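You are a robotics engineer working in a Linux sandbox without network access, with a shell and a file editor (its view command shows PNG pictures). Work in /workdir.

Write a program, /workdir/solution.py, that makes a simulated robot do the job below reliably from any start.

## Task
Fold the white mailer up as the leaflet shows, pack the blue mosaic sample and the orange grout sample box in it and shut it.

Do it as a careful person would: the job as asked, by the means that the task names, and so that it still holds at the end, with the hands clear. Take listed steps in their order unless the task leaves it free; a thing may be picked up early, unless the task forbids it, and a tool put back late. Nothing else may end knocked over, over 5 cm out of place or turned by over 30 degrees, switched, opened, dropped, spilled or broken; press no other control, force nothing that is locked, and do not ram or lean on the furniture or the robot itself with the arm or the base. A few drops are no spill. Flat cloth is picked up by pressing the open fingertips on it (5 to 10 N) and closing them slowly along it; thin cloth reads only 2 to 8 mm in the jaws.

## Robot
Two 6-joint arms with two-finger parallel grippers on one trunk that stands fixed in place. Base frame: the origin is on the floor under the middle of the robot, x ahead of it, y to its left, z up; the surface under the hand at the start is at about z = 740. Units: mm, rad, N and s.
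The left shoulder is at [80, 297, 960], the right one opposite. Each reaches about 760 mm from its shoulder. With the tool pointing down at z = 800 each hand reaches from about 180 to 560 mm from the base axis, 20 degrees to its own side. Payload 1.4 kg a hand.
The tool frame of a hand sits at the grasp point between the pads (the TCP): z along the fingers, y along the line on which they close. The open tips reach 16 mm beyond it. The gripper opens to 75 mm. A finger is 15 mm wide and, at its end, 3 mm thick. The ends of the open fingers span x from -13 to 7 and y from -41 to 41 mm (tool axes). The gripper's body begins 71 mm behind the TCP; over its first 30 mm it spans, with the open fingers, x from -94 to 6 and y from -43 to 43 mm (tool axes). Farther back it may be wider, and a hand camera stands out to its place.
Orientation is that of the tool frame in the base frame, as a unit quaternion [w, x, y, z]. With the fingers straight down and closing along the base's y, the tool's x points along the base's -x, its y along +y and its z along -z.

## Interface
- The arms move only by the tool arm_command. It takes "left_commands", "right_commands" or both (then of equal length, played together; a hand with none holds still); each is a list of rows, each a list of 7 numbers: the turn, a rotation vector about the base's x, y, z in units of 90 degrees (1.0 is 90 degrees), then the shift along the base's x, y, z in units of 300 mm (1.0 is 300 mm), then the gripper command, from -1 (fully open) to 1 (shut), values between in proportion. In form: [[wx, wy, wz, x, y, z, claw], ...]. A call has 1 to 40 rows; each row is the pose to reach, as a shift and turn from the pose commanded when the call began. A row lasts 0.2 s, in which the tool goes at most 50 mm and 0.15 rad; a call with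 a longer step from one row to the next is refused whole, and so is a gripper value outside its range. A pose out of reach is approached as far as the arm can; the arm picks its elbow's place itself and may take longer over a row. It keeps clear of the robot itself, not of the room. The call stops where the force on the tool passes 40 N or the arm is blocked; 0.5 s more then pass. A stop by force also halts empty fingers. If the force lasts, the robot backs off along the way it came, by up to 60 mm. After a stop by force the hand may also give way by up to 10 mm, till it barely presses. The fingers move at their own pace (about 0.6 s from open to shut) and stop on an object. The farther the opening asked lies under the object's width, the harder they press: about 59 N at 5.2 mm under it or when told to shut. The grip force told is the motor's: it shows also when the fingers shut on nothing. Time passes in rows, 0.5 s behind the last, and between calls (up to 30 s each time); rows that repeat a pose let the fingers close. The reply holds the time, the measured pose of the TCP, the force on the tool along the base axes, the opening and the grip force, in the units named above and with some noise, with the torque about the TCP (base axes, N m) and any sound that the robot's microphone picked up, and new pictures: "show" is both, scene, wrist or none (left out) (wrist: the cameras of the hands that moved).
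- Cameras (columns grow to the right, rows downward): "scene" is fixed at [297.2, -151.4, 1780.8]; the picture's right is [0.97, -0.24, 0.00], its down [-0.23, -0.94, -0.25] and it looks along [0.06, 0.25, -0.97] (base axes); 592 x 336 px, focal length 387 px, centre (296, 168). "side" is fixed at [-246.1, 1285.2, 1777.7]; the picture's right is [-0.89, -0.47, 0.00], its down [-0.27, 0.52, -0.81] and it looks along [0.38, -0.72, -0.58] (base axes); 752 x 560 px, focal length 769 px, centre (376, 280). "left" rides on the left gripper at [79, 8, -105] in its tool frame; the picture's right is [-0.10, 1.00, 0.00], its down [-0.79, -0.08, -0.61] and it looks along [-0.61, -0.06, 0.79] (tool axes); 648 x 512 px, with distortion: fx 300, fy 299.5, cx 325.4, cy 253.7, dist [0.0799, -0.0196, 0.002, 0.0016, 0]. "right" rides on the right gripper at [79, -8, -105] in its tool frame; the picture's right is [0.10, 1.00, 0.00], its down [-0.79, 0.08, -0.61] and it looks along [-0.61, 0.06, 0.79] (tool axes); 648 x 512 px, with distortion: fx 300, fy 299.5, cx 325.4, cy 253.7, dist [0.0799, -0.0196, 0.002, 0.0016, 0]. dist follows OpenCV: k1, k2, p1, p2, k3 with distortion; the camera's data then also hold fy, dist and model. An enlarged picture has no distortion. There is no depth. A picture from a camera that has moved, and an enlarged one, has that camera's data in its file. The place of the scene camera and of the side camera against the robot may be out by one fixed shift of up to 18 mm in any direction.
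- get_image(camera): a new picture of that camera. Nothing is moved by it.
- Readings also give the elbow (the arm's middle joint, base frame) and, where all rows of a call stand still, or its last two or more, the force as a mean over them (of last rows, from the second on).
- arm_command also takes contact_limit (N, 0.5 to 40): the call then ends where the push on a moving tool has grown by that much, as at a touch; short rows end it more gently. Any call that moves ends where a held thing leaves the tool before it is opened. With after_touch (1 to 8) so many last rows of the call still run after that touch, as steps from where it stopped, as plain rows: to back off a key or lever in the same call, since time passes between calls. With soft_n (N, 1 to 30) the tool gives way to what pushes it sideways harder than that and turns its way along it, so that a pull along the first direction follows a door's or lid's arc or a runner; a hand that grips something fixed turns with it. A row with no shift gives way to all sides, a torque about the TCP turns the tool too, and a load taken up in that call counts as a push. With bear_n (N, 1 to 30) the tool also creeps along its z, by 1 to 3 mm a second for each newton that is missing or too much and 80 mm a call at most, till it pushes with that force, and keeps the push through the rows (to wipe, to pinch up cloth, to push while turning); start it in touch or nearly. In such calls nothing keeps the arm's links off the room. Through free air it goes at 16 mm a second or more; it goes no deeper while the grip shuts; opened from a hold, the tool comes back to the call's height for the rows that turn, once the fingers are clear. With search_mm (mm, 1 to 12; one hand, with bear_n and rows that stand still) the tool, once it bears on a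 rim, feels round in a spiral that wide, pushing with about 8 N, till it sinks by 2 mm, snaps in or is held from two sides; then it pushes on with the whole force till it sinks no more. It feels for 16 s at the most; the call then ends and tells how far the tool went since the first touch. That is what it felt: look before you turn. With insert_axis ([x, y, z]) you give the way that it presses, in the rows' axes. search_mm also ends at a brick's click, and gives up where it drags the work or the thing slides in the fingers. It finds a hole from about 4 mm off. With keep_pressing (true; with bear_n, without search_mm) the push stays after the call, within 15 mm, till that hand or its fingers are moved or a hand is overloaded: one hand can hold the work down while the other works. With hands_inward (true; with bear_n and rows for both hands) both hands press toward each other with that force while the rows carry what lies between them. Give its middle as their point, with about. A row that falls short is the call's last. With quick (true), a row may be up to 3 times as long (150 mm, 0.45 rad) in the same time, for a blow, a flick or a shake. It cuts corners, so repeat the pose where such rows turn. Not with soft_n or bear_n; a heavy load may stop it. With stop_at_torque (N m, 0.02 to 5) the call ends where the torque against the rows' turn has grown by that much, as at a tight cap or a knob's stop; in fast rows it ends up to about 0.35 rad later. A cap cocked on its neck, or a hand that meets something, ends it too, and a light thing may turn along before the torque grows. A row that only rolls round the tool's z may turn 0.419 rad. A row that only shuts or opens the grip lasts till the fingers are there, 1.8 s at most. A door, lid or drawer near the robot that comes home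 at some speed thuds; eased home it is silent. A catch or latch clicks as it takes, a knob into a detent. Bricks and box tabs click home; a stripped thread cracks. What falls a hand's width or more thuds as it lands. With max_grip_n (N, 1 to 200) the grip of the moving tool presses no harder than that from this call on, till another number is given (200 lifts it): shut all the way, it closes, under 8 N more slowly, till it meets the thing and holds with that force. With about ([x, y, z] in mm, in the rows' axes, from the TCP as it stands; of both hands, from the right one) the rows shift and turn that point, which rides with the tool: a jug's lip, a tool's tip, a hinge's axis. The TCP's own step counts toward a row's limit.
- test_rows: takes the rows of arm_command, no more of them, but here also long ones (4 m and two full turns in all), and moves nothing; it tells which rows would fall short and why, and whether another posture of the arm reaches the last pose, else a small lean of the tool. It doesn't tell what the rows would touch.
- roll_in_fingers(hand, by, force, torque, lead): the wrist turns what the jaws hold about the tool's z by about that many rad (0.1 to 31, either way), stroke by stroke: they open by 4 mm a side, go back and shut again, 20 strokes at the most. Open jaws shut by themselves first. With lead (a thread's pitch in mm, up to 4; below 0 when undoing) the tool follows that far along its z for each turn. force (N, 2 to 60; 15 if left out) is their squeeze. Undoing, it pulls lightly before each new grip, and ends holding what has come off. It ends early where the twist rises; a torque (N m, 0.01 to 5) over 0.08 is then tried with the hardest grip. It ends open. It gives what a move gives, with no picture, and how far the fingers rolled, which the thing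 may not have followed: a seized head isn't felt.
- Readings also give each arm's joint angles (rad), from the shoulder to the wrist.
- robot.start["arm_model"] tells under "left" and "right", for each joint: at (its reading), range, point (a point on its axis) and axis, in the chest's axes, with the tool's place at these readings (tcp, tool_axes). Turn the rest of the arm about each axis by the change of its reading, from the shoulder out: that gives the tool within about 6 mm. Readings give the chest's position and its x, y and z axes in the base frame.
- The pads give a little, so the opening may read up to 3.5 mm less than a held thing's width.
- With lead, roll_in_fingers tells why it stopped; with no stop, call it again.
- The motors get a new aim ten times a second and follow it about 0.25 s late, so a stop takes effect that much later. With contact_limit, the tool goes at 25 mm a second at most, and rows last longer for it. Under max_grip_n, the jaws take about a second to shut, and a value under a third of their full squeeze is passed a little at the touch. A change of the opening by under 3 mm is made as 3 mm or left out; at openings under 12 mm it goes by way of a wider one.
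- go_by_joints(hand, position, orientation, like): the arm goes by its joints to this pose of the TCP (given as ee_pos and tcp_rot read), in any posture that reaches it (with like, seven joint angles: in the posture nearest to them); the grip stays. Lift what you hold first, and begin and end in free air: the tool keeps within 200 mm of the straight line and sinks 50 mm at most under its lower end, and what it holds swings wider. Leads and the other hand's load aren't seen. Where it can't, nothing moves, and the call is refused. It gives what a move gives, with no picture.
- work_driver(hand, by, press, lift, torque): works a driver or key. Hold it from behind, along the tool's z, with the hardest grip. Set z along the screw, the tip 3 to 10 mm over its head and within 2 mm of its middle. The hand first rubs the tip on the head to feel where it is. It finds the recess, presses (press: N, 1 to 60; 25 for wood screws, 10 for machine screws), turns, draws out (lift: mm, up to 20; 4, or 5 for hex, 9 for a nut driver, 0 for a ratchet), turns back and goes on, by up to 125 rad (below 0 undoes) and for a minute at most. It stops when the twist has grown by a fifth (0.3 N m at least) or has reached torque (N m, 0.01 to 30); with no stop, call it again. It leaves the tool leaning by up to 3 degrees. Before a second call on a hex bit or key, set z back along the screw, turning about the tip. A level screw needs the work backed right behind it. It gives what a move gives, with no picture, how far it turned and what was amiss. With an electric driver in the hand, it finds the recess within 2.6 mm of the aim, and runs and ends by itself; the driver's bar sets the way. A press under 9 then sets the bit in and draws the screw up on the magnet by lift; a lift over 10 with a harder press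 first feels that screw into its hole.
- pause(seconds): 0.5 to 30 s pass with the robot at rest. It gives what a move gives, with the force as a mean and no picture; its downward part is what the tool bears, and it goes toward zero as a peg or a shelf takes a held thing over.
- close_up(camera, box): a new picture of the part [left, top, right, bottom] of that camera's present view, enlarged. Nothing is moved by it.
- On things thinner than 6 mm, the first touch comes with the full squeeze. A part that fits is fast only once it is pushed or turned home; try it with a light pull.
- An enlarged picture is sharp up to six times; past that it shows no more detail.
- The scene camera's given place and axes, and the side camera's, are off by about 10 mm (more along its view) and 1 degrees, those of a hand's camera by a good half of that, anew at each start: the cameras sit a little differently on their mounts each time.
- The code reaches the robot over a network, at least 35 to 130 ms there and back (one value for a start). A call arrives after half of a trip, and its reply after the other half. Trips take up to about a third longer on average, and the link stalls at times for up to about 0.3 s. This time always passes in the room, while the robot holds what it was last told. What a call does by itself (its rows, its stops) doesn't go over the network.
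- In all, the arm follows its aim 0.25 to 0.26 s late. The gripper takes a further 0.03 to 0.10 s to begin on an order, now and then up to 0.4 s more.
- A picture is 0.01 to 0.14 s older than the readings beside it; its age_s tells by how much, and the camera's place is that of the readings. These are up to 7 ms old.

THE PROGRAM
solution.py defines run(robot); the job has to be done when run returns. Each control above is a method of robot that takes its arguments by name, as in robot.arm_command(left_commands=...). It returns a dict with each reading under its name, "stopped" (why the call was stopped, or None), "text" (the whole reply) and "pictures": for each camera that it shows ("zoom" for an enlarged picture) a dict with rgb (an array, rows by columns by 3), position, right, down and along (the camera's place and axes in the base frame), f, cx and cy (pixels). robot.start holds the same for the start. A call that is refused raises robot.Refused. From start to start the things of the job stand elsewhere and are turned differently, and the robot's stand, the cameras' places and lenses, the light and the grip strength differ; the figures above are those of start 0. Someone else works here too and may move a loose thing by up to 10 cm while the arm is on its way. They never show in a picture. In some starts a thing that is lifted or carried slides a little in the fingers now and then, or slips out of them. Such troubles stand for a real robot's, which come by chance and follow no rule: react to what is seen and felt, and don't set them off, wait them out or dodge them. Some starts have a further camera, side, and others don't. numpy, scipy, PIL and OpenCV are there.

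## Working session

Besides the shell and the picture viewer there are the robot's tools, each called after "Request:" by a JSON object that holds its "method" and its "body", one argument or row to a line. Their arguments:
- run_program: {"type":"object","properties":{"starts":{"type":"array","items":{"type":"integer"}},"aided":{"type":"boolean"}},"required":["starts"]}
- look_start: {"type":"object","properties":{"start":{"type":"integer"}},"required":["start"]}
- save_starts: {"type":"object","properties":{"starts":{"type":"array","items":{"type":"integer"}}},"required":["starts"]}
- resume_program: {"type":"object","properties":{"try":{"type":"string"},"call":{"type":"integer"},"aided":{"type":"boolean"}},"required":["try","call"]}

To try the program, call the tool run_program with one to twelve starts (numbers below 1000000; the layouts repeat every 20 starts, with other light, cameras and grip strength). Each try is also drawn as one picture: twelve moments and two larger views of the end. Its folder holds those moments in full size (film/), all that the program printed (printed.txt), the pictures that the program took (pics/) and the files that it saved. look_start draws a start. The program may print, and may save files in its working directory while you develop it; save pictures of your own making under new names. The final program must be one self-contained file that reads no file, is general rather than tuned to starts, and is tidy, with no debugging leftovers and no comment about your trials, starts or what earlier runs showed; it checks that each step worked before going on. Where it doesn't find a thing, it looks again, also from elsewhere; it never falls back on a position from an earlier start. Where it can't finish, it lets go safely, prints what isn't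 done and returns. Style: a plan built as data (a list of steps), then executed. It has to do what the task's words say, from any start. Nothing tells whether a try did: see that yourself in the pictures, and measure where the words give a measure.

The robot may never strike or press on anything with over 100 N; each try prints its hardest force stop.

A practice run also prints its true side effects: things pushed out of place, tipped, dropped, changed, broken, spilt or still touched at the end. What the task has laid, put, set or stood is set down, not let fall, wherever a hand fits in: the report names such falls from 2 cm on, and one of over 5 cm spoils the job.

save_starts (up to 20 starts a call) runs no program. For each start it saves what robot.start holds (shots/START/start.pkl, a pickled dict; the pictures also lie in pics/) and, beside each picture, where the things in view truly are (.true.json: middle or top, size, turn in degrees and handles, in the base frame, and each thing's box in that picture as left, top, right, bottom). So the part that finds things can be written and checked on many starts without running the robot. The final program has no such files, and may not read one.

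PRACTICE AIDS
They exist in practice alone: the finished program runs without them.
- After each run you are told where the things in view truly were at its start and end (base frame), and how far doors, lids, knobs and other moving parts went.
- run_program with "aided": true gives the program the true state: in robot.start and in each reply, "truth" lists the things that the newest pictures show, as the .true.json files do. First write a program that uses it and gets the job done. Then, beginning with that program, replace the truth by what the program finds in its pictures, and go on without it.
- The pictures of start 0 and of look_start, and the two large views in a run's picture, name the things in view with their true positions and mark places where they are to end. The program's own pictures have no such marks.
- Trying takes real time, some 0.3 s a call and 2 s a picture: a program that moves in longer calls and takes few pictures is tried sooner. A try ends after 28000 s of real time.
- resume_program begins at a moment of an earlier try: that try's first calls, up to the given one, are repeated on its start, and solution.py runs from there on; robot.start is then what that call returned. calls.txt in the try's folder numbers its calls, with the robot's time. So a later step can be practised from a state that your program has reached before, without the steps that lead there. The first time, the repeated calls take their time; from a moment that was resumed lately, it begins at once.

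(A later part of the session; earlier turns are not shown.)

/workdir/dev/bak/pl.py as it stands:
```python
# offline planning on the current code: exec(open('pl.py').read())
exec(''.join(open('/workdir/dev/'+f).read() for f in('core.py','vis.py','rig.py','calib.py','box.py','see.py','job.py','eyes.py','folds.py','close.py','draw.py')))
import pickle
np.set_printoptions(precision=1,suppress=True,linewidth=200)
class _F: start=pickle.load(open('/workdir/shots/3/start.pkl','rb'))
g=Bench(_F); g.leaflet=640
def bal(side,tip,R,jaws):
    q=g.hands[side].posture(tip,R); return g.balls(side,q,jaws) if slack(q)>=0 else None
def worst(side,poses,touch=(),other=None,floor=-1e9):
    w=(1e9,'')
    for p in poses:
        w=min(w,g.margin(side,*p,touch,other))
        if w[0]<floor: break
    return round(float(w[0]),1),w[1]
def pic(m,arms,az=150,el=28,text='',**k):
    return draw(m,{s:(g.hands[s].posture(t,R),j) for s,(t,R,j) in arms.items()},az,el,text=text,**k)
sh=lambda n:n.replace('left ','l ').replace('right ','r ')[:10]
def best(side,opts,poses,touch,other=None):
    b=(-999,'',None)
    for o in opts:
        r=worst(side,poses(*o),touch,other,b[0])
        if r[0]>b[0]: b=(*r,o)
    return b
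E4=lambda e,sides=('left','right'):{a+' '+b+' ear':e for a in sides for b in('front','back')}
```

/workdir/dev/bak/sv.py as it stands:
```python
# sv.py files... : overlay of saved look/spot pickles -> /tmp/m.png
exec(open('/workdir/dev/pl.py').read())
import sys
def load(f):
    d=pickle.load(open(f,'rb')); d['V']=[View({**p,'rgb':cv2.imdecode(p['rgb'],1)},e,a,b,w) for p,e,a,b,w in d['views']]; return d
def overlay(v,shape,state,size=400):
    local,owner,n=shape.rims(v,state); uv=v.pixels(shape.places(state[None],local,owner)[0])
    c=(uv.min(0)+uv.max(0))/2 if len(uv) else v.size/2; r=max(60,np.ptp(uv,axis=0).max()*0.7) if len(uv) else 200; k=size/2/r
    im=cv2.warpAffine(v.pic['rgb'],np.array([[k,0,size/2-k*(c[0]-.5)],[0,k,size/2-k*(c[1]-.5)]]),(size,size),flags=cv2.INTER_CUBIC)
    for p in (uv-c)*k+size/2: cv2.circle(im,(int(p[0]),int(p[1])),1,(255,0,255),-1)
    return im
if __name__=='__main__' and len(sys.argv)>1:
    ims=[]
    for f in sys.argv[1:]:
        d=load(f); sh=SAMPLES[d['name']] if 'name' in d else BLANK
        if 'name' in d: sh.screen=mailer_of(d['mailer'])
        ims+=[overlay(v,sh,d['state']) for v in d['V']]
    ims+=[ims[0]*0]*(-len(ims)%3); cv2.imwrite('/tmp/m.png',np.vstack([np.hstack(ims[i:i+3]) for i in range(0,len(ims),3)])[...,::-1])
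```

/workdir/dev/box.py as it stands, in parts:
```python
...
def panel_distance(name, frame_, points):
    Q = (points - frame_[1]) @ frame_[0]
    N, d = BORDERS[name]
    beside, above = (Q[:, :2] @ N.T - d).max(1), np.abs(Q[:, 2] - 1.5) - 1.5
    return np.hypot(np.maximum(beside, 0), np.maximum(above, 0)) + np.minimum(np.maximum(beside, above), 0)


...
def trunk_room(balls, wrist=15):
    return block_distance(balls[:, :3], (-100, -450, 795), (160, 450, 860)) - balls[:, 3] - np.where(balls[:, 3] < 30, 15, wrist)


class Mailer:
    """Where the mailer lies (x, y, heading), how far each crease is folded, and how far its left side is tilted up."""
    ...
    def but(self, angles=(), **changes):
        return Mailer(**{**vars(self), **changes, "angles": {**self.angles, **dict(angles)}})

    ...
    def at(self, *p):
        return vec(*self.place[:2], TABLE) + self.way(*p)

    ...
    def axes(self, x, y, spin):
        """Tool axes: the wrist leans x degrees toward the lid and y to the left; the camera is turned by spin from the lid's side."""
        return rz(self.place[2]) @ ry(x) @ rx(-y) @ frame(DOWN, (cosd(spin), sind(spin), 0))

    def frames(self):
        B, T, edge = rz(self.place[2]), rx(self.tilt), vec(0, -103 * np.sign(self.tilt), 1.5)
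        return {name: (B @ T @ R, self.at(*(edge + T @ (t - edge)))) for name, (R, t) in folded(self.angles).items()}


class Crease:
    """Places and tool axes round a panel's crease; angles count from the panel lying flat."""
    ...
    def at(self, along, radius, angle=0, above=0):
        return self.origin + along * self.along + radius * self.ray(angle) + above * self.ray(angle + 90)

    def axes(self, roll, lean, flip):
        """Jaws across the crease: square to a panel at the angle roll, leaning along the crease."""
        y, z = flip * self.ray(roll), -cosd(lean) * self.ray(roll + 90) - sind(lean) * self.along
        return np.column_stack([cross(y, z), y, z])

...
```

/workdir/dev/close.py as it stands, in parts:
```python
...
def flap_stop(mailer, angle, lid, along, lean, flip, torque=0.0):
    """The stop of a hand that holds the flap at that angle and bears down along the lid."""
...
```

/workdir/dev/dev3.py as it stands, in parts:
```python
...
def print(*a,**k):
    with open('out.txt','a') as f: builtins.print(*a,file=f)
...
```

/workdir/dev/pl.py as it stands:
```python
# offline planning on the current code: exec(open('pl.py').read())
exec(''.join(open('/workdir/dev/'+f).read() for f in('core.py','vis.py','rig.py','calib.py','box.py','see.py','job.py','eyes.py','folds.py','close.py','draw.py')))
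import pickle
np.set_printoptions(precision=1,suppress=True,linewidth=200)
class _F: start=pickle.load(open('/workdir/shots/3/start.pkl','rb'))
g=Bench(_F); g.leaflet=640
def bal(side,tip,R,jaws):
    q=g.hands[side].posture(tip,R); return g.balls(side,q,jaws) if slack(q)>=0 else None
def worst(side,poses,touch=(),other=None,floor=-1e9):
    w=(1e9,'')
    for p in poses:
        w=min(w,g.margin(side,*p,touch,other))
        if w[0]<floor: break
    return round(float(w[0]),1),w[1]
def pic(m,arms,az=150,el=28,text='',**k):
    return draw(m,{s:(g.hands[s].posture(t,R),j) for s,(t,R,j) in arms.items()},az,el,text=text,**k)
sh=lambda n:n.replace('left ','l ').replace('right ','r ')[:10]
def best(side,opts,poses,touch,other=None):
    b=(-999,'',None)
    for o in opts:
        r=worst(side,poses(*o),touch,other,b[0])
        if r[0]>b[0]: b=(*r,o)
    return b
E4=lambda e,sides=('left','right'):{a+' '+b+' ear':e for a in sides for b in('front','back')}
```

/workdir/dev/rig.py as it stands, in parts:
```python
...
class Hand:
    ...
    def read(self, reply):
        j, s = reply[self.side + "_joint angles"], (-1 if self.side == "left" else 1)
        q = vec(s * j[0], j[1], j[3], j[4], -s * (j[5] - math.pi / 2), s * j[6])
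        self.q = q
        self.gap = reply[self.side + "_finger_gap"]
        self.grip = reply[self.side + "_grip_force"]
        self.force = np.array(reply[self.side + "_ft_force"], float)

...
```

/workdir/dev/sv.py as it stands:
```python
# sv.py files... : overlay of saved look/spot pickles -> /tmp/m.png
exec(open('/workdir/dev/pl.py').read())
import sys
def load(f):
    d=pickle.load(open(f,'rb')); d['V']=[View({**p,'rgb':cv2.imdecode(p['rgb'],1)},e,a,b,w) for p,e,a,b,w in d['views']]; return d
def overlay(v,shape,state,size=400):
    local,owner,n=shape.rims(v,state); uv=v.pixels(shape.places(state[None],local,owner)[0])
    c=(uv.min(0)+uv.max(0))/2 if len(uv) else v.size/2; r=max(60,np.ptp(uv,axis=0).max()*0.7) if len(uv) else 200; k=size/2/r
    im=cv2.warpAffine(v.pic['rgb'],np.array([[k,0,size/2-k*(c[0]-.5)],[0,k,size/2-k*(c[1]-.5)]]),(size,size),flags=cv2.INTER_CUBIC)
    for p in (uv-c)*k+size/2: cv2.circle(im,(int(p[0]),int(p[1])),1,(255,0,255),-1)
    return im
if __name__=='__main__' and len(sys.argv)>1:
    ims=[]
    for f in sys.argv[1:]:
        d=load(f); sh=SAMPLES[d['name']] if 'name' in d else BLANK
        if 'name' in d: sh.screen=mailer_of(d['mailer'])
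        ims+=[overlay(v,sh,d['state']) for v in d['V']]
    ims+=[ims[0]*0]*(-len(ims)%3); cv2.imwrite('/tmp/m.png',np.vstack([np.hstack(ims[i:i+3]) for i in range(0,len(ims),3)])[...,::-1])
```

```bash
cd /workdir/dev; cat > /tmp/t2.py <<'E'
exec(open('/workdir/dev/pl.py').read())
base={**E4(90),'front':89,'back':88,'left outer':90,'left top':88,'left inner':92,'right outer':90,'right top':88,'right inner':92}
def L(m,along,lean,z=29,roll=0):
    c=Crease(m,'left outer'); return c.at(along,-3.4,0,z),c.axes(roll,lean,1),9
for place in [(400,215,10),(374,100,5)]:
  m=Mailer(place,base)
  for along,lean,z in [(-3,-32,29),(-3,-26,29),(-20,-32,29),(-20,-26,29),(-30,-26,29),(-10,-38,33),(-20,-38,35),(-3,-40,38),(-20,-45,40)]:
    p=L(m,along,lean,z); b=bal('left',*p)
    if b is None: print(place,along,lean,'unreachable'); continue
    out=[]
    for fl,lid in [(0,0),(48,-6),(68,-8),(88,-11),(108,-13),(128,-14),(75,0)]:
        fr=m.but({'flap':fl,'lid':lid}).frames(); d=[(float((panel_distance(n,fr[n],b[:,:3])-b[:,3]).min()),n) for n in('flap','lid','left wing')]
        out.append('%.0f%s'%(min(d)[0],min(d)[1][0]))
    R=flap_stop(m,128,-16,-73,-80,-1); rb=bal('right',R[0],R[1],3)
    hh=(cdist(b[:,:3],rb[:,:3])-b[:,3:]-rb[:,3]).min() if rb is not None else -1
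    print(place,along,lean,z,out,'hh %.0f'%hh,worst('left',[(*p[:2],36,m)],['left '+n for n in('outer','top','inner','front ear','back ear')]),'trunk %.0f'%trunk_room(b).min())
E
python3 /tmp/t2.py; grep -h -A3 "^STEP 23" ../runs/076_start2[148]/out.txt | cut -c1-200
```

```text
(400, 215, 10) -3 -32 29 ['23l', '24f', '21f', '30f', '22f', '18f', '13f'] hh 136 (27.2, 'lid') trunk 40
(400, 215, 10) -3 -26 29 ['13l', '6f', '6f', '17f', '17f', '7f', '7f'] hh 133 (14.8, 'lid') trunk 48
(400, 215, 10) -20 -32 29 ['40l', '40f', '37f', '44f', '35f', '32f', '22f'] hh 143 (16.6, 'front') trunk 23
(400, 215, 10) -20 -26 29 ['30l', '19f', '16f', '25f', '27f', '23f', '11f'] hh 138 (24.6, 'front') trunk 31
(400, 215, 10) -30 -26 29 ['40l', '28f', '25f', '33f', '34f', '32f', '14f'] hh 142 (13.2, 'front') trunk 21
(400, 215, 10) -10 -38 33 ['41l', '48l', '49f', '44f', '36f', '28f', '33f'] hh 143 (21.3, 'front') trunk 26
(400, 215, 10) -20 -38 35 ['51l', '58l', '59f', '51f', '42f', '36f', '38f'] hh 148 (15.5, 'front') trunk 17
(400, 215, 10) -3 -40 38 ['38l', '46l', '48l', '39f', '31f', '22f', '30f'] hh 142 (28.2, 'front') trunk 32
(400, 215, 10) -20 -45 40 ['64l', '72l', '71f', '58f', '47f', '45f', '45f'] hh 156 (11.2, 'trunk') trunk 11
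(374, 100, 5) -3 -32 29 ['23l', '27f', '24f', '32f', '22f', '18f', '11f'] hh -1 (21.3, 'trunk') trunk 21
(374, 100, 5) -3 -26 29 ['13l', '5f', '5f', '15f', '17f', '7f', '1f'] hh -1 (14.8, 'lid') trunk 29
(374, 100, 5) -20 -32 29 ['40l', '45f', '40f', '46f', '35f', '32f', '24f'] hh -1 (4.4, 'trunk') trunk 4
(374, 100, 5) -20 -26 29 ['30l', '23f', '20f', '28f', '27f', '23f', '8f'] hh -1 (12.4, 'trunk') trunk 12
(374, 100, 5) -30 -26 29 ['40l', '33f', '29f', '36f', '34f', '32f', '15f'] hh -1 (2.4, 'trunk') trunk 2
(374, 100, 5) -10 -38 33 ['41l', '48l', '50l', '44f', '35f', '28f', '35f'] hh -1 (7.9, 'trunk') trunk 8
(374, 100, 5) -20 -38 35 ['51l', '58l', '61l', '51f', '42f', '35f', '38f'] hh -1 (-2.0, 'trunk') trunk -2
(374, 100, 5) -3 -40 38 ['38l', '46l', '48l', '39f', '31f', '22f', '29f'] hh -1 (13.1, 'trunk') trunk 13
(374, 100, 5) -20 -45 40 ['64l', '72l', '70f', '58f', '47f', '45f', '45f'] hh -1 (-7.5, 'trunk') trunk -7
STEP 23 hold the left side call 531
   choose left 13 ('left wing', (-26,))
536 t=679 look 3 348/437 [378.2  97.9  14.6] err [ 1.3  1.9 -0.1] dbt 1.0 RT=88(93) RI=92(87)
540    holds l tip [-2.2 99.6 30.9] err [0. 0. 0.] rot [0. 0. 0.] F [ 0.2 -0.2 -1.4] rd [-1.4  2.5  0.7] gap 8.6 grip 57.1
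--
STEP 23 hold the left side call 445
   choose left 12 ('lid', (-26,))
449 t=644 look 2 147/253 [376.4  95.2  14. ] err [2.8 1.1 0.3] dbt 1.0 RT=88(92) RI=92(88)
454    holds l tip [-3.1 99.6 30.7] err [0. 0. 0.] rot [0. 0. 0.] F [ 0.7  0.1 -2.3] rd [-1.8  1.7  0.8] gap 8.7 grip 51.1
--
STEP 23 hold the left side call 497
   choose left 14 ('left wing', (-26,))
502 t=705 look 3 245/370 [374.3 101.1  12.6] err [-1.4  1.4 -0.2] dbt 0.9 RT=88(94) RI=92(85)
507    holds l tip [-1.9 99.6 30.9] err [0. 0. 0.] rot [0. 0. 0.] F [ 0.  -0.5 -2.8] rd [-2.4  1.3  0.5] gap 8.7 grip 54.4
```

```bash
cd /workdir/runs; grep -n -B3 -A12 "short" 076_start39/out.txt | grep -v "^[0-9]*-\(left\|right\|chest\|t:\)" | cut -c1-330 | head -70
```

```text
62-260    T under (array([-5.7, -0. ,  0.2]), 9) LO=2.6 RO=2.3 RT=6.1
63-278    clamp 200 l tip [ -4.9 101.8  23.1] err [3.1 0.3 2.2] rot [-1.3 -0.8  0.8] F [ 1.2  0.9 -4.8] rd [-0.2  4.8  5.4] gap 9.2 grip 52.2
64-279    T  (array([-2.1,  0.7, -1. ]), 0) LBE=90.0 LI=109.7 LO=90.4 LT=70.4 RO=0.6 RT=1.2
65:TEXT 280 ["left hand out of reach, approached as far as the arm can: row 1 (row 1: the arm can't take that pose from this posture; short by 0.0 mm and 0.07 rad)"]
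66-fold and lock the left side: the arm was stopped: t: 383.8
76:left hand out of reach, approached as far as the arm can: row 1 (row 1: the arm can't take that pose from this posture; short by 0.0 mm and 0.07 rad)
--
150-427    T  (array([4.4, 5.7, 2.5]), 0) 
151-STEP 18 let go of the right side call 427
152-STEP 19 slide the mailer to the samples call 430
153:TEXT 435 ["left hand out of reach, approached as far as the arm can: row 1 (row 1: the arm would meet the robot's body; short by 13.0 mm and 0.035 rad)"]
154-slide the mailer to the samples: the arm was stopped: t: 609.3
163:left hand out of reach, approached as far as the arm can: row 1 (row 1: the arm would meet the robot's body; short by 13.0 mm and 0.035 rad)
175-437 t=609 look 2 168/209 [380.4  99.9  15.2] err [ 1.5 -0.4  0. ] dbt 1.7 RI=92(88)
176:TEXT 438 ["left hand out of reach, approached as far as the arm can: row 1 (row 1: the arm would meet the robot's body; short by 13.0 mm and 0.052 rad)"]
177-slide the mailer to the samples: the arm was stopped: t: 610.5
186:left hand out of reach, approached as far as the arm can: row 1 (row 1: the arm would meet the robot's body; short by 13.0 mm and 0.052 rad)
198-440 t=610 look 2 168/211 [380.1 100.   15.1] err [ 1.2 -0.3  0. ] dbt 1.7 RI=92(88)
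199:TEXT 441 ["left hand out of reach, approached as far as the arm can: row 1 (row 1: the arm would meet the robot's body; short by 13.0 mm and 0.052 rad)"]
200-slide the mailer to the samples: the arm was stopped: t: 611.6
209:left hand out of reach, approached as far as the arm can: row 1 (row 1: the arm would meet the robot's body; short by 13.0 mm and 0.052 rad)
221-443 t=612 look 2 169/210 [380.  100.   15.1] err [ 1.1 -0.3 -0. ] dbt 1.7 RI=92(88)
222:TEXT 444 ["left hand out of reach, approached as far as the arm can: row 1 (row 1: the arm would meet the robot's body; short by 13.0 mm and 0.052 rad)"]
223-slide the mailer to the samples: the arm was stopped: t: 612.8
232:left hand out of reach, approached as far as the arm can: row 1 (row 1: the arm would meet the robot's body; short by 13.0 mm and 0.052 rad)
244-FAILED 19
245:TEXT 446 ["left hand out of reach, approached as far as the arm can: row 1 (row 1: the arm would meet the robot's body; short by 24.0 mm and 0.035 rad)"]
246-eft_joint angles: [0.499, 0.295, 0.0, 2.564, -0.15, 1.871, 0.689]
248:left hand out of reach, approached as far as the arm can: row 1 (row 1: the arm would meet the robot's body; short by 24.0 mm and 0.035 rad)
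260-
```

```bash
cd /workdir/runs; for s in 30 26 24; do echo "=== $s"; awk '/^STEP 11/,/^STEP 13/' 076_start$s/out.txt | cut -c1-175 | grep -v "^\(left\|right\|chest\|t:\)" | sed 's/ rot \[[^]]*\]//; s/ rd \[[^]]*\]//; s/(array(\[//; s/\]), / /' | head -48; done
```

```text
=== 30
STEP 11 fold and lock the left side call 257
   choose left 17 ('reach', (-8, -29, 1))
264    T under  3.1, -3.7, -1.4 9) RT=6.7
282    clamp 200 l tip [-4.6 99.  22.8] err [ 3.4 -2.5  1.9] F [-1.1  1.3  0.8] gap 9.0 grip 56.9
283    T   3.2, -1.5, -0.7 0) LBE=90.0 LFE=89.9 LI=110.9 LO=90.4 LT=69.2 RO=0.6 RT=1.2
285    press 0 l tip [ 5.1 95.6 18.9] err [-10.9  -1.2  -7.6] F [ 2.4 -0.1 -1.4] gap 15.2 grip 0.7
286    T   3.2, -1.5, -0.7 0) LI=102.6 LT=71.4
290    clamp 6 l tip [21.3 96.6 32.4] err [ 5.3 -0.2  5.9] F [ 2.4  0.5 -5.4] gap 12.4 grip 8.3
291    T   3.2, -1.5, -1.7 0) LI=105.1 LT=69.6
292    clamp 20 l tip [21.3 98.  32.1] err [5.3 1.2 5.6] F [ 2.7  0.3 -5.9] gap 8.7 grip 37.6
293    T   3.2, -1.5, -1.7 0) LI=110.9
294    press 9 l tip [23.7 97.9 33.2] err [ 7.7 -0.1 15.7] F [  8.3   0.  -19.1] gap 8.7 grip 36.8
295    T   4.2, -1.6, -1.7 0) 
296    press 14 l tip [22.2 97.5 29.8] err [ 6.2 -0.4 12.3] F [  9.6   0.2 -25. ] gap 8.7 grip 37.2
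297    T   4.2, -1.6, -1.7 0) 
298    press 19 l tip [22.3 97.6 30.1] err [ 6.3  0.1 12.6] F [  9.7   0.1 -28.3] gap 8.7 grip 36.7
299    T   4.2, -1.6, -1.7 0) 
TEXT 300 ['stopped in row 2 (left hand): the force on the tool passed its limit at 133 N (the readings are from after the stop); the commanded pose is now the me']
fold and lock the left side: the arm was stopped: stopped in row 2 (left hand): the force on the tool passed its limit at 133 N (the readings are from after the stop); the com
305 t=428 look 2 267/327 [409.4 222.9  -0.9] err [ 0.1 -0.2 -0.2] dbt 1.5 LI=111(106)
311 t=445 look 4 436/595 [407.6 220.1  -0.9] err [-1.6 -3.  -0.2] dbt 0.7 LO=86(?)~1 LT=60(?)~6 LI=92(65)~8
   choose left 29 ('left top', (-8, -29, 1))
318    T under   2.4, -13.9,  -2.1 8) B=74.7 F=73.9 LBE=87.1 LFE=17.4 LI=57.2 LO=-3.2 LT=41.5 RBE=-4.4 RO=2.2
323    clamp 200 l tip [-12.1 100.9  15.6] err [-4.1 -0.6 -5.4] F [-0.5 -0.8  5.7] gap 0.0 grip 39.4
324    T   0.6, -5.6, -1.2 3) F=79.4 LFE=39.1 LO=3.5 RO=0.5
325    clamp 200 l tip [-16.3 102.1  15. ] err [-8.3  0.6 -6. ] F [ 0.1 -0.1  3.1] gap 0.0 grip 40.3
326    T   0.6, -5.6, -1.2 3) 
fold and lock the left side: the left inner wall is not down
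331 t=481 look 2 209/357 [443.6 289.5   2.3] err [1.5 1.8 0.1] dbt 1.5 B=76(75) LFE=92(39) LBE=93(87) LO=90(4)
335 t=488 look 3 346/596 [441.9 292.4   2.6] err [-0.2  4.7  0.3] dbt 0.9 LFE=40(39) LO=1(?)~1 LT=103(?)~4 LI=-5(?)~4 RW=6(1)
fold and lock the left side: the left hand has no room to work (reach)
346 t=525 look 4 101/827 [468.2 342.7   3.9] err [ 9.5 14.1 -2.3] dbt 0.9 F=67(58) LO=1(-20) LT=103(42) LI=-5(57) RT=0(8) RI=0(7)
353 t=592 look 5 112/783 [459.  341.8   6.5] err [11.4 15.1 -0.7] dbt 0.9 F=71(62) LFE=40(-2) LBE=91(87) LO=88(-18)~4 LT=75(44)~8 LI=98(60)~8 RBE=-0(-4) RT=0(9) RI=0(8)
   choose left 30 ('left top', (-32,))
TEXT 356 ['stopped in row 3 (left hand): the arm was blocked; the commanded pose is now the measured one']
fold and lock the left side: the arm was stopped: stopped in row 3 (left hand): the arm was blocked; the commanded pose is now the measured one
FAILED 11
363    T end 104.4, -10.2, -19.7 52) F=51.1 LFE=-8.7
END 11 t=642 cpu 177
=== 26
STEP 11 fold and lock the left side call 237
   choose left 17 ('reach', (-8, -29, 1))
244    T under -1. , -2.7, -0.4 9) LO=2.7 RO=2.2 RT=6.3
262    clamp 200 l tip [ -4.1 101.3  22.9] err [ 3.9 -0.2  1.9] F [ 0.   1.  -2.8] gap 9.0 grip 59.1
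263    T   0.2,  0.4, -0.5 0) LBE=90.0 LFE=89.9 LI=114.7 LO=90.4 LT=65.1 RO=0.6 RT=1.2
265    press 0 l tip [ 5.5 97.9 19.6] err [-10.5  -1.1  -6.9] F [ 2.8 -0.  -1.9] gap 15.1 grip 0.9
266    T   0.2,  0.4, -0.5 0) LI=111.1 LT=62.2
269    clamp 6 l tip [ 14.2 101.6  26.4] err [-1.8  2.6 -0.1] F [-1.8  0.2  3.5] gap 8.8 grip 9.9
270    T   0.2,  0.4, -0.5 0) LI=117.0
271    press 9 l tip [ 18.  101.5  21.6] err [ 2.  -0.1  4.1] F [ 2.2 -0.2 -8.4] gap 9.0 grip 5.4
272    T   0.2,  0.4, -0.5 0) LI=113.9 LT=66.0
273    press 14 l tip [ 19.  101.7  22.7] err [3.  0.2 5.2] F [  3.9  -0.4 -14.2] gap 9.0 grip 5.9
274    T   0.2,  0.4, -0.5 0) LI=112.2 LT=67.8
275    press 19 l tip [ 18.3 101.7  22. ] err [ 2.3 -0.   4.5] F [  4.3  -0.5 -16.8] gap 9.0 grip 5.3
276    T   0.2,  0.4, -0.5 0) LI=110.2 LT=69.8
277    press 18 l tip [17.8 98.7 20.8] err [ 1.8 -2.9 -0.3] F [-2.8  0.1 -7.7] gap 16.0 grip 0.0
278    T   0.2,  0.4, -0.5 0) 
279    press 23 l tip [15.6 99.8 20. ] err [-0.4  1.  -1.1] F [-1.2  0.2 -8.4] gap 16.2 grip 0.0
280    T   0.2,  0.4, -0.5 0) 
281    press 27 l tip [ 15.2 101.1  19.9] err [-0.8  1.3 -1.1] F [-2.4  0.2 -6.2] gap 16.2 grip 0.0
282    T  -0.8,  0.4, -0.5 0) 
283    press 31 l tip [17.  99.3 20.8] err [ 1.  -1.8 -0.3] F [-4.1  0.3 -4.8] gap 16.0 grip 0.0
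284    T  -0.8,  0.4, -0.5 0) 
285    press 2 l tip [10.2 98.1 20.4] err [-5.8 -1.2 -1.7] F [ 1.   0.3 -2.5] gap 16.4 grip 0.9
286    T  -0.8,  0.4, -0.5 0) LI=106.2 LT=65.9
288    press 0 l tip [12.2 99.8 22.4] err [-3.8 -0.1 -4.1] F [-0.2  0.2  0.9] gap 14.5 grip 1.0
289    T  -0.8,  0.4, -0.5 0) LI=109.3
292    clamp 6 l tip [ 13.6 100.6  24.3] err [-2.4  0.7 -2.2] F [0.3 0.4 0.9] gap 9.0 grip 10.0
293    T  -0.8,  0.4, -0.5 0) LI=115.7
294    press 9 l tip [ 15.7 103.1  24. ] err [-0.3  2.5  6.5] F [  6.4  -0.3 -15.1] gap 8.4 grip 35.3
295    T  -0.8,  0.4, -0.5 0) 
296    press 14 l tip [ 15.9 102.   23.5] err [-0.1 -1.1  6. ] F [  6.5  -0.2 -19.5] gap 8.4 grip 34.1
297    T  -0.8,  0.4, -0.5 0) 
298    press 19 l tip [ 13.9 102.5  21.1] err [-2.1  0.5  3.6] F [  8.   -0.3 -23.8] gap 8.4 grip 34.7
299    T  -0.8,  0.4, -0.5 0) 
300    press 18 l tip [13.3 99.6 19.9] err [-2.7 -2.9 -0.2] F [ -0.    0.3 -11.2] gap 15.5 grip 0.2
301    T  -0.8,  0.4, -0.5 0) LI=102.9 LT=70.8
302    press 23 l tip [13.8 99.6 20.5] err [-2.2 -0.   0.4] F [  6.4   0.  -19.1] gap 16.0 grip 1.7
303    T  -0.8,  0.4, -0.5 0) 
304    press 27 l tip [12.9 99.9 19.4] err [-3.1  0.3 -0.7] F [  6.8  -0.1 -20.2] gap 16.0 grip 1.7
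305    T  -0.8,  0.4, -0.5 0) 
306    press 31 l tip [13.5 99.9 20.2] err [-2.5  0.   0.1] F [  7.   -0.  -20.8] gap 16.0 grip 2.1
307    T  -0.8,  0.4, -0.5 0) 
308    press 2 l tip [12.5 98.  18.1] err [-3.5 -1.9 -3. ] F [-0.   0.3 -0.3] gap 15.8 grip 0.8
309    T  -0.8,  0.4, -0.5 0) 
311    press 0 l tip [13.1 97.6 23.7] err [-2.9 -1.9 -2.8] F [-0.8  0.4  2.5] gap 14.9 grip 1.4
312    T  -0.8,  0.4, -0.5 0) LI=108.7 LT=64.5
316    clamp 6 l tip [ 14.9 100.7  25.4] err [-1.1  1.2 -1.1] F [ 2.3 -0.  -1.4] gap 9.0 grip 9.7
=== 24
STEP 11 fold and lock the left side call 235
   choose left 20 ('reach', (-8, -29, 1))
242    T under  1.9, -7.9, -1.4 7) LO=4.7 LT=2.7 RO=2.3 RT=3.1
260    clamp 200 l tip [ -4.8 100.   24. ] err [ 3.2 -1.5  3.1] F [ 1.2  1.7 -4.4] gap 9.2 grip 51.2
261    T  -0.8, -1.6, -1.2 0) B=86.2 LBE=90.0 LFE=90.0 LI=110.9 LO=90.4 LT=69.1 RO=0.4 RT=1.2
263    press 0 l tip [11.8 98.4 23.9] err [-4.2 -1.7 -2.6] F [ 1.4  0.  -1. ] gap 15.2 grip 0.0
264    T  -0.8, -1.6, -1.2 0) LI=107.1
266    clamp 6 l tip [ 14.4 100.3  25.4] err [-1.6  0.3 -1.1] F [ 1.5  0.4 -2. ] gap 9.2 grip 7.7
267    T  -0.8, -1.6, -1.2 0) LI=109.7
TEXT 268 ['heard: click, click']
268    press 9 l tip [ 16.1 101.   22.7] err [0.1 0.7 5.2] F [  6.   -0.4 -13.9] gap 8.9 grip 27.7
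269    T  -0.8, -1.6, -1.2 0) LI=99.8 LT=80.5
270    press 14 l tip [ 16.1 102.7  22. ] err [0.1 1.7 4.5] F [  5.4  -0.7 -17.3] gap 8.9 grip 28.4
271    T  -0.8, -1.6, -1.2 0) 
272    press 19 l tip [ 15.1 102.1  20. ] err [-0.9 -0.6  2.5] F [  3.   -0.3 -17.8] gap 8.9 grip 28.2
273    T  -0.8, -1.6, -1.2 0) 
274    press 18 l tip [13.  99.6 17.2] err [-3.  -2.5 -1.7] F [ -0.5  -0.2 -11.2] gap 15.8 grip 0.0
275    T  -0.8, -1.6, -1.2 0) LI=87.9 LT=91.4
276    press 23 l tip [ 10.8 102.9  16.1] err [-5.2  3.3 -2.8] F [ -0.2  -0.5 -13.8] gap 15.9 grip 0.0
277    T  -0.8, -1.6, -1.2 0) 
278    press 2 l tip [ 12.5 101.2  17.5] err [-3.5 -1.7 -2.4] F [-1.9  0.3  1.7] gap 15.9 grip 0.1
279    T  -0.8, -1.6, -1.2 0) 
STEP 12 hold the left side call 279
284    holds l tip [-4.9 99.6 25. ] err [0. 0. 0.] F [-0.6 -0.2  0.2] gap 8.7 grip 51.5
285    T holds  0.7, -2.5, -0.9 0) 
STEP 13 turn the right ears to the right hand call 285
```

```bash
cd /workdir/runs; for s in 21 22 24 26 28 30 39; do echo "=== $s"; awk '/^STEP 2 /,/^STEP 5 /' 076_start$s/out.txt | grep -E "look|held|choose right|raised|TEXT|:" | cut -c1-150 | sed 's/ rot \[[^]]*\]//; s/ rd \[[^]]*\]//; s/(array(\[//; s/\]), / /; s/dbt [0-9.]*//; s/^[0-9]* *//; s/t=[0-9]* look [0-9] [0-9/]*//'; done
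```

```text
=== 21
 [266.1  73.8 -15.3] err [ 0.6 -0.8 -0. ]  
 [266.9  75.9 -15.3] err [0.4 0.2 0. ]  LBE=17(18)~1
 [266.1  76.2 -15.2] err [-0.4  0.5  0.1]  
raised l tip [197.5 356.4  32. ] err [-0.2  2.   1.8] F [ 0.8 -0.2 -1.6] gap 54.9 grip 44.5
 [442.5 266.9 -16.4] err [-0.3 -1.2 -0.1]  B=59(59)~0
choose right 15 ('trunk', (-106, 103, -69))
 [437.8 268.  -16.5] err [ 0.1 -0.9 -0.3]  B=54(54)~0 L=5(6)
T held -2.3,  6.8,  2.3 0) B=141.1 LBE=-12.3 L=8.4 RBE=-10.8 RW=2.4
 [436.8 270.9 -15.4] err [ 3.2 -1.9 -0.1]  F=5(1) B=81(82)~1 L=-1(-1)~1 LBE=-15(-2) RBE=-17(-1)
=== 22
 [316.7 281.2   8.3] err [ 0.6  0.4 -0. ]  
 [316.3 283.4   8.3] err [ 0.2  1.6 -0. ]  LBE=16(17)~1
 [316.  283.7   8.3] err [-0.1  1.9 -0. ]  
raised l tip [245.1  48.2  31.1] err [ 0.2  0.8 -0.8] F [ 1.8 -0.9 -1.8] gap 54.7 grip 51.0
 [440.4 263.1 -15.3] err [-0.8 -1.4 -0.6]  B=57(56)~1
choose right 16 ('trunk', (-106, 103, -69))
 [435.8 262.5 -15.2] err [-0.4 -2.  -0.5]  B=53(52)~1
T held -3.6,  3. ,  1.5 1) B=139.0 LBE=-7.9 L=8.9 RBE=-7.5 RW=2.7
 [427.5 264.3 -13.4] err [-0.7 -1.1 -0.8]  B=80(80)~0 L=-0(-0)~1 LBE=-1(?) RBE=-2(-1)
=== 24
 [267.8 254.1 -30.4] err [ 1.3 -0.6 -0.1]  
 [268.2 255.  -30.2] err [0.6 0.3 0.1]  LBE=17(18)~1
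 [267.6 256.1 -30.1] err [0.1 1.4 0.2]  
raised l tip [190.5 237.4  31.4] err [1.1 0.4 0.6] F [ 0.1  1.2 -1.2] gap 54.8 grip 50.8
 [445.1 258.9 -12.4] err [-1.4  0.8  0.9]  B=58(58)~1
choose right 19 ('table', (-106, 103, -69))
 [444.4 261.9 -12.7] err [-1.   0.8  0.6]  B=55(54)~1
T held -3. ,  0.2, -0.6 0) B=151.1 LBE=-38.8 L=-2.1 RBE=-38.8
 [438.4 263.  -10.9] err [-1.  -0.   0.3]  B=87(86)~1 L=-1(-1)~1
=== 26
 [397.8 149.7  -7.2] err [1.2 0.8 0. ]  
 [396.9 151.7  -7.2] err [-0.6  1.9 -0. ]  LBE=15(17)~1
 [396.6 149.8  -7.2] err [-1.  -0.1 -0. ]  
raised l tip [126.7 233.9  31.8] err [-0.4  0.1 -0.5] F [-1.1  0.2  0.8] gap 55.0 grip 46.4
 [447.9 259.  -12. ] err [-1.9  0.2  0.2]  B=59(58)~1
choose right 20 ('table', (-106, 103, -69))
 [441.4 260.7 -11.4] err [-0.4 -0.3 -0.2]  B=56(55)~1
T held -5.6, -0.6,  1.2 0) B=141.7 LBE=-13.2 L=7.2 RBE=-11.9
 [431.8 262.  -10.6] err [-1.1  0.8  0.6]  B=83(82)~1 L=-1(-1)~1 LBE=-1(?) RBE=-5(-2) RW=-4(1)
=== 28
 [318.2  69.7 -19.3] err [ 1.1  0.8 -0. ]  
 [319.   71.2 -19.2] err [0.9 2.3 0. ]  LBE=17(17)~1
 [317.7  72.  -19.2] err [-0.4  3.1  0. ]  
raised l tip [122.6 355.3  30.5] err [-0.6  0.9  1.4] F [ 0.7  0.  -1.3] gap 54.9 grip 54.5
 [445.5 259.9 -14.3] err [ 2.  -0.7 -0. ]  B=60(59)~0
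choose right 20 ('reach', (-106, 103, -69))
 [442.5 261.7 -14.6] err [ 2.  -0.9 -0.4]  B=56(55)~0 L=4(5)
T held -5.1,  3.8,  1.4 0) B=144.1 LBE=-19.0 RBE=-18.2 RW=1.8
 [437.5 265.2 -12.8] err [ 1.   0.7 -0.5]  B=84(84)~0 L=-2(-1)~1 LBE=-7(-2) RBE=-7(-7)
=== 30
 [477.2 154.7  28.3] err [-0.2  0.4  0. ]  
 [477.  156.5  28.2] err [ 0.6  1.2 -0. ]  LBE=16(17)~0
 [476.9 155.   28.3] err [ 0.4 -0.3  0. ]  
raised l tip [166.1 150.9  29.9] err [-0.4  1.1 -1.5] F [-2.6  1.7  1.3] gap 55.2 grip 45.0
 [447.2 262.2 -12.2] err [-0.6 -0.5  0.5]  B=58(58)~0
choose right 21 ('right wing', (-106, 103, -69))
 [442.8 262.9 -12.1] err [ 0.1 -0.8  0.6]  B=55(54)~0
T held -3. ,  2.9,  0.4 0) B=143.7 LBE=-18.0 RBE=-17.1
 [437.6 265.6 -10.6] err [-1.2  0.8  0.1]  B=83(84)~0 L=-1(-2)~1 RBE=-7(-6)
=== 39
 [337.5 185.9  -7. ] err [ 0.8  0.7 -0.1]  
 [337.6 188.3  -6.9] err [ 0.8  2.  -0. ]  LBE=16(17)~1
 [336.8 188.3  -6.9] err [0.1 2.1 0. ]  
raised l tip [191.5 202.8  31.2] err [ 0.7  0.6 -0. ] F [ 1.7  1.2 -2.7] gap 54.7 grip 52.0
 [449.5 257.8 -11.5] err [-0.2  0.3  0.4]  B=59(59)~1
choose right 18 ('reach', (-106, 103, -69))
 [448.4 260.9 -11.4] err [-0.2  1.5  0.5]  F=-4(1) B=56(54)~0
T held -1.8, -0.5,  0.5 0) B=148.4 LBE=-28.8 L=2.1 RBE=-28.5
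 [445.4 261.   -9.4] err [0.7 0.6 0.5]  B=87(86)~0 L=-2(-1)~1 LBE=-9(?) RBE=-12(-12)
```

```bash
cd /workdir/dev; python3 sv.py ../runs/076_start30/look_311.pkl ../runs/076_start30/look_305.pkl; python3 - <<'E'
import pickle
for f in('305','311'):
    d=pickle.load(open('/workdir/runs/076_start30/look_%s.pkl'%f,'rb')); print(d['true'][1])
E
awk '/^STEP 11/,/^END/' ../runs/076_start26/out.txt | tail -n +49 | cut -c1-175 | grep -v "^\(left\|right\|chest\|t:\)" | sed 's/ rot \[[^]]*\]//; s/ rd \[[^]]*\]//; s/(array(\[//; s/\]), / /' | grep -v "T  .* 0) $" | head -60
```

```text
{'right front ear': 1.3, 'front': 87.3, 'right outer': 0.6, 'right top': 1.1, 'right back ear': -6.1, 'right inner': 1.2, 'back': 83.7, 'right wing': 1.4, 'left front ear': 89.6, 'lid': -0.1, 'left inner': 105.7, 'left top': 70.0}
{'right front ear': 1.3, 'front': 87.1, 'right outer': 0.6, 'lid': -0.1, 'flap': -0.0, 'right top': 1.1, 'left wing': 0.1, 'left inner': 65.2, 'right back ear': -6.1, 'right inner': 1.2, 'back': 83.6, 'left front ear': 89.5}
317    T  -0.8,  0.4, -0.5 0) LI=115.0
318    press 9 l tip [ 16.8 101.3  20.8] err [0.8 0.7 3.3] F [ 1.6 -0.3 -7.1] gap 9.2 grip 4.8
319    T   0.2,  0.4, -0.5 0) LI=111.2 LT=68.8
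320    press 14 l tip [ 17.9 101.6  21.6] err [1.9 0.2 4.1] F [  2.6  -0.4 -12.1] gap 9.2 grip 5.2
321    T   0.2,  0.4, -0.5 0) LI=108.6 LT=71.5
322    press 19 l tip [ 17.3 101.7  20.5] err [1.3 0.1 3. ] F [  2.5  -0.4 -13.9] gap 9.2 grip 5.6
323    T   0.2,  0.4, -0.5 0) LI=103.2 LT=77.0
TEXT 324 ['heard: click, click']
324    press 18 l tip [16.8 98.4 19. ] err [ 0.8 -3.3 -0.5] F [-3.4  0.5 -5.6] gap 16.2 grip 0.1
325    T   0.2,  0.4, -0.5 0) B=87.2 LI=98.2 LT=81.1
326    press 23 l tip [14.9 98.7 18.5] err [-1.1  0.3 -1. ] F [-2.8 -0.  -6.1] gap 16.4 grip 0.2
328    press 2 l tip [14.6 97.8 20.1] err [-1.4 -0.9 -0.4] F [-0.8  0.1  1.1] gap 16.4 grip 0.1
STEP 12 hold the left side call 329
334    holds l tip [-2.7 99.6 25.7] err [0. 0. 0.] F [-1.1 -0.9  1.3] gap 8.4 grip 58.7
335    T holds -0.1, -0.1, -0.7 0) 
STEP 13 turn the right ears to the right hand call 335
341    pinned l tip [ -0.4 127.9  26.9] err [0. 0. 0.] F [ -0.3  -0.5 -11.2] gap 8.4 grip 58.9
342 t=461 look 1 163/185 [394.8 254.9  -1.8] err [-0.9  0.   0.3] dbt 1.8 LT=88(81) LI=92(99)
STEP 14 fold the right back ear in call 342
   choose right 15 ('right front ear', (0, 0, 0))
354    T ear  0.9, -0. , -0.3 0) RBE=153.8
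360 t=486 look 2 220/330 [395.2 254.1  -1.5] err [-0.5 -0.9  0.7] dbt 1.0 LT=88(81) LI=92(99) RBE=91(90)~0
STEP 15 fold the right front ear in call 360
   choose right 7 ('front', (0, 7, 0))
372    T ear  0.5,  0.9, -0.7 0) RFE=152.7
378 t=511 look 2 194/235 [395.2 256.2  -1.9] err [-0.5  1.3  0.2] dbt 1.1 LT=88(81) LI=92(99) RFE=91(90)~1
STEP 16 turn the right side to the right hand call 378
383    pinned l tip [-30.3  71.2  26.2] err [0. 0. 0.] F [  0.    0.2 -10.7] gap 8.4 grip 58.9
384 t=523 look 1 164/188 [398.5 232.9  17. ] err [-0.8  0.   0.2] dbt 1.8 LT=88(81) LI=92(99)
STEP 17 fold and lock the right side call 384
   choose right 16 ('front', (-8, -33, -1))
388    T under  0.3,  4. , -0.  12) 
406    clamp 200 r tip [ -0.7 -97.4  30.8] err [7.3 4.1 9.8] F [-2.5 -1.4  3.2] gap 8.8 grip 58.7
407    T  -1.5,  2.7, -0.5 0) RI=108.5 RO=90.4 RT=71.7
409    press 0 r tip [ 14.4 -97.9  24.5] err [-1.6  1.  -2. ] F [-0.9 -0.3  1.9] gap 14.7 grip 0.0
410    T  -1.5,  2.7, -0.5 0) RT=69.4
411    clamp 6 r tip [ 14.8 -99.4  24.9] err [-1.2 -0.5 -1.6] F [ 0.4  0.  -0.6] gap 9.0 grip 10.4
412    T  -0.5,  2.7, -0.5 0) RT=71.7
413    press 9 r tip [ 14.4 -96.4  24.3] err [-1.6  3.1  6.8] F [ 2.9  0.2 -9.7] gap 8.6 grip 35.1
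414    T  -1.5,  2.7, -0.5 0) RI=101.8 RT=78.5
415    press 14 r tip [ 14.9 -95.9  23.8] err [-1.1  0.5  6.3] F [  1.6   0.1 -12.4] gap 8.6 grip 35.1
417    press 19 r tip [ 13.6 -95.1  23.3] err [-2.4  0.8  5.8] F [  4.5   0.6 -18.7] gap 8.6 grip 35.5
TEXT 419 ['heard: click, click', 'stopped in row 2 (right hand): the force on the tool passed its limit at 40 N (the readings are from after the stop); the commanded pose is n
fold and lock the right side: the arm was stopped: stopped in row 2 (right hand): the force on the tool passed its limit at 40 N (the readings are from after the stop); the co
425 t=579 look 2 165/208 [397.4 233.5  17.5] err [ 0.2 -0.3  0.6] dbt 1.1 LT=88(81) LI=92(99) RT=69(94) RI=111(85)
429 t=586 look 3 241/317 [398.2 232.6  17.5] err [ 0.9 -1.3  0.6] dbt 0.8 LT=88(81) LI=92(99) RO=89(?)~1 RT=17(94)~4 RI=100(?)~4
   choose right 15 ('front', (-8, -33, -1))
436    T under 1.1, 2.5, 0.3 2) 
443    clamp 200 r tip [-15.2 -99.3  12.2] err [-7.2  2.2 -8.8] F [-1.2 -1.1  7.1] gap 8.8 grip 59.0
444    T  -1. ,  1.6,  1.  1) RI=87.8
446    press 0 r tip [   6.9 -100.7   16.5] err [ -9.1  -0.9 -10. ] F [ 0.9 -0.6  1.9] gap 14.7 grip 0.0
450    clamp 6 r tip [ 14.1 -99.5  23.8] err [-1.9  0.3 -2.7] F [0.3 0.1 1.3] gap 9.2 grip 9.4
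452    press 9 r tip [ 15.4 -96.6  24.2] err [-0.6  2.9  6.7] F [ 2.2 -0.1 -9.1] gap 9.2 grip 8.1
454    press 14 r tip [ 14.9 -94.3  17.7] err [-1.1  2.3  0.2] F [  1.4  -0.2 -11.5] gap 9.4 grip 4.4
456    press 19 r tip [ 16.1 -97.   17.1] err [ 0.1 -2.7 -0.4] F [  1.1  -0.3 -13.8] gap 9.7 grip 5.1
458    press 18 r tip [ 13.8 -93.8  15.7] err [-2.2  3.1 -0.4] F [  2.9  -0.5 -14.3] gap 15.3 grip 0.0
460    press 23 r tip [ 11.2 -92.3  12.7] err [-4.8  1.5 -3.5] F [  2.3  -0.5 -17.2] gap 15.5 grip 0.2
462    press 27 r tip [ 11.4 -93.5   9.7] err [-4.6 -1.2 -6.4] F [  1.9  -0.9 -19.1] gap 15.5 grip 0.0
TEXT 464 ['stopped in row 3 (right hand): the arm was blocked; the commanded pose is now the measured one']
fold and lock the right side: the arm was stopped: stopped in row 3 (right hand): the arm was blocked; the commanded pose is now the measured one
```

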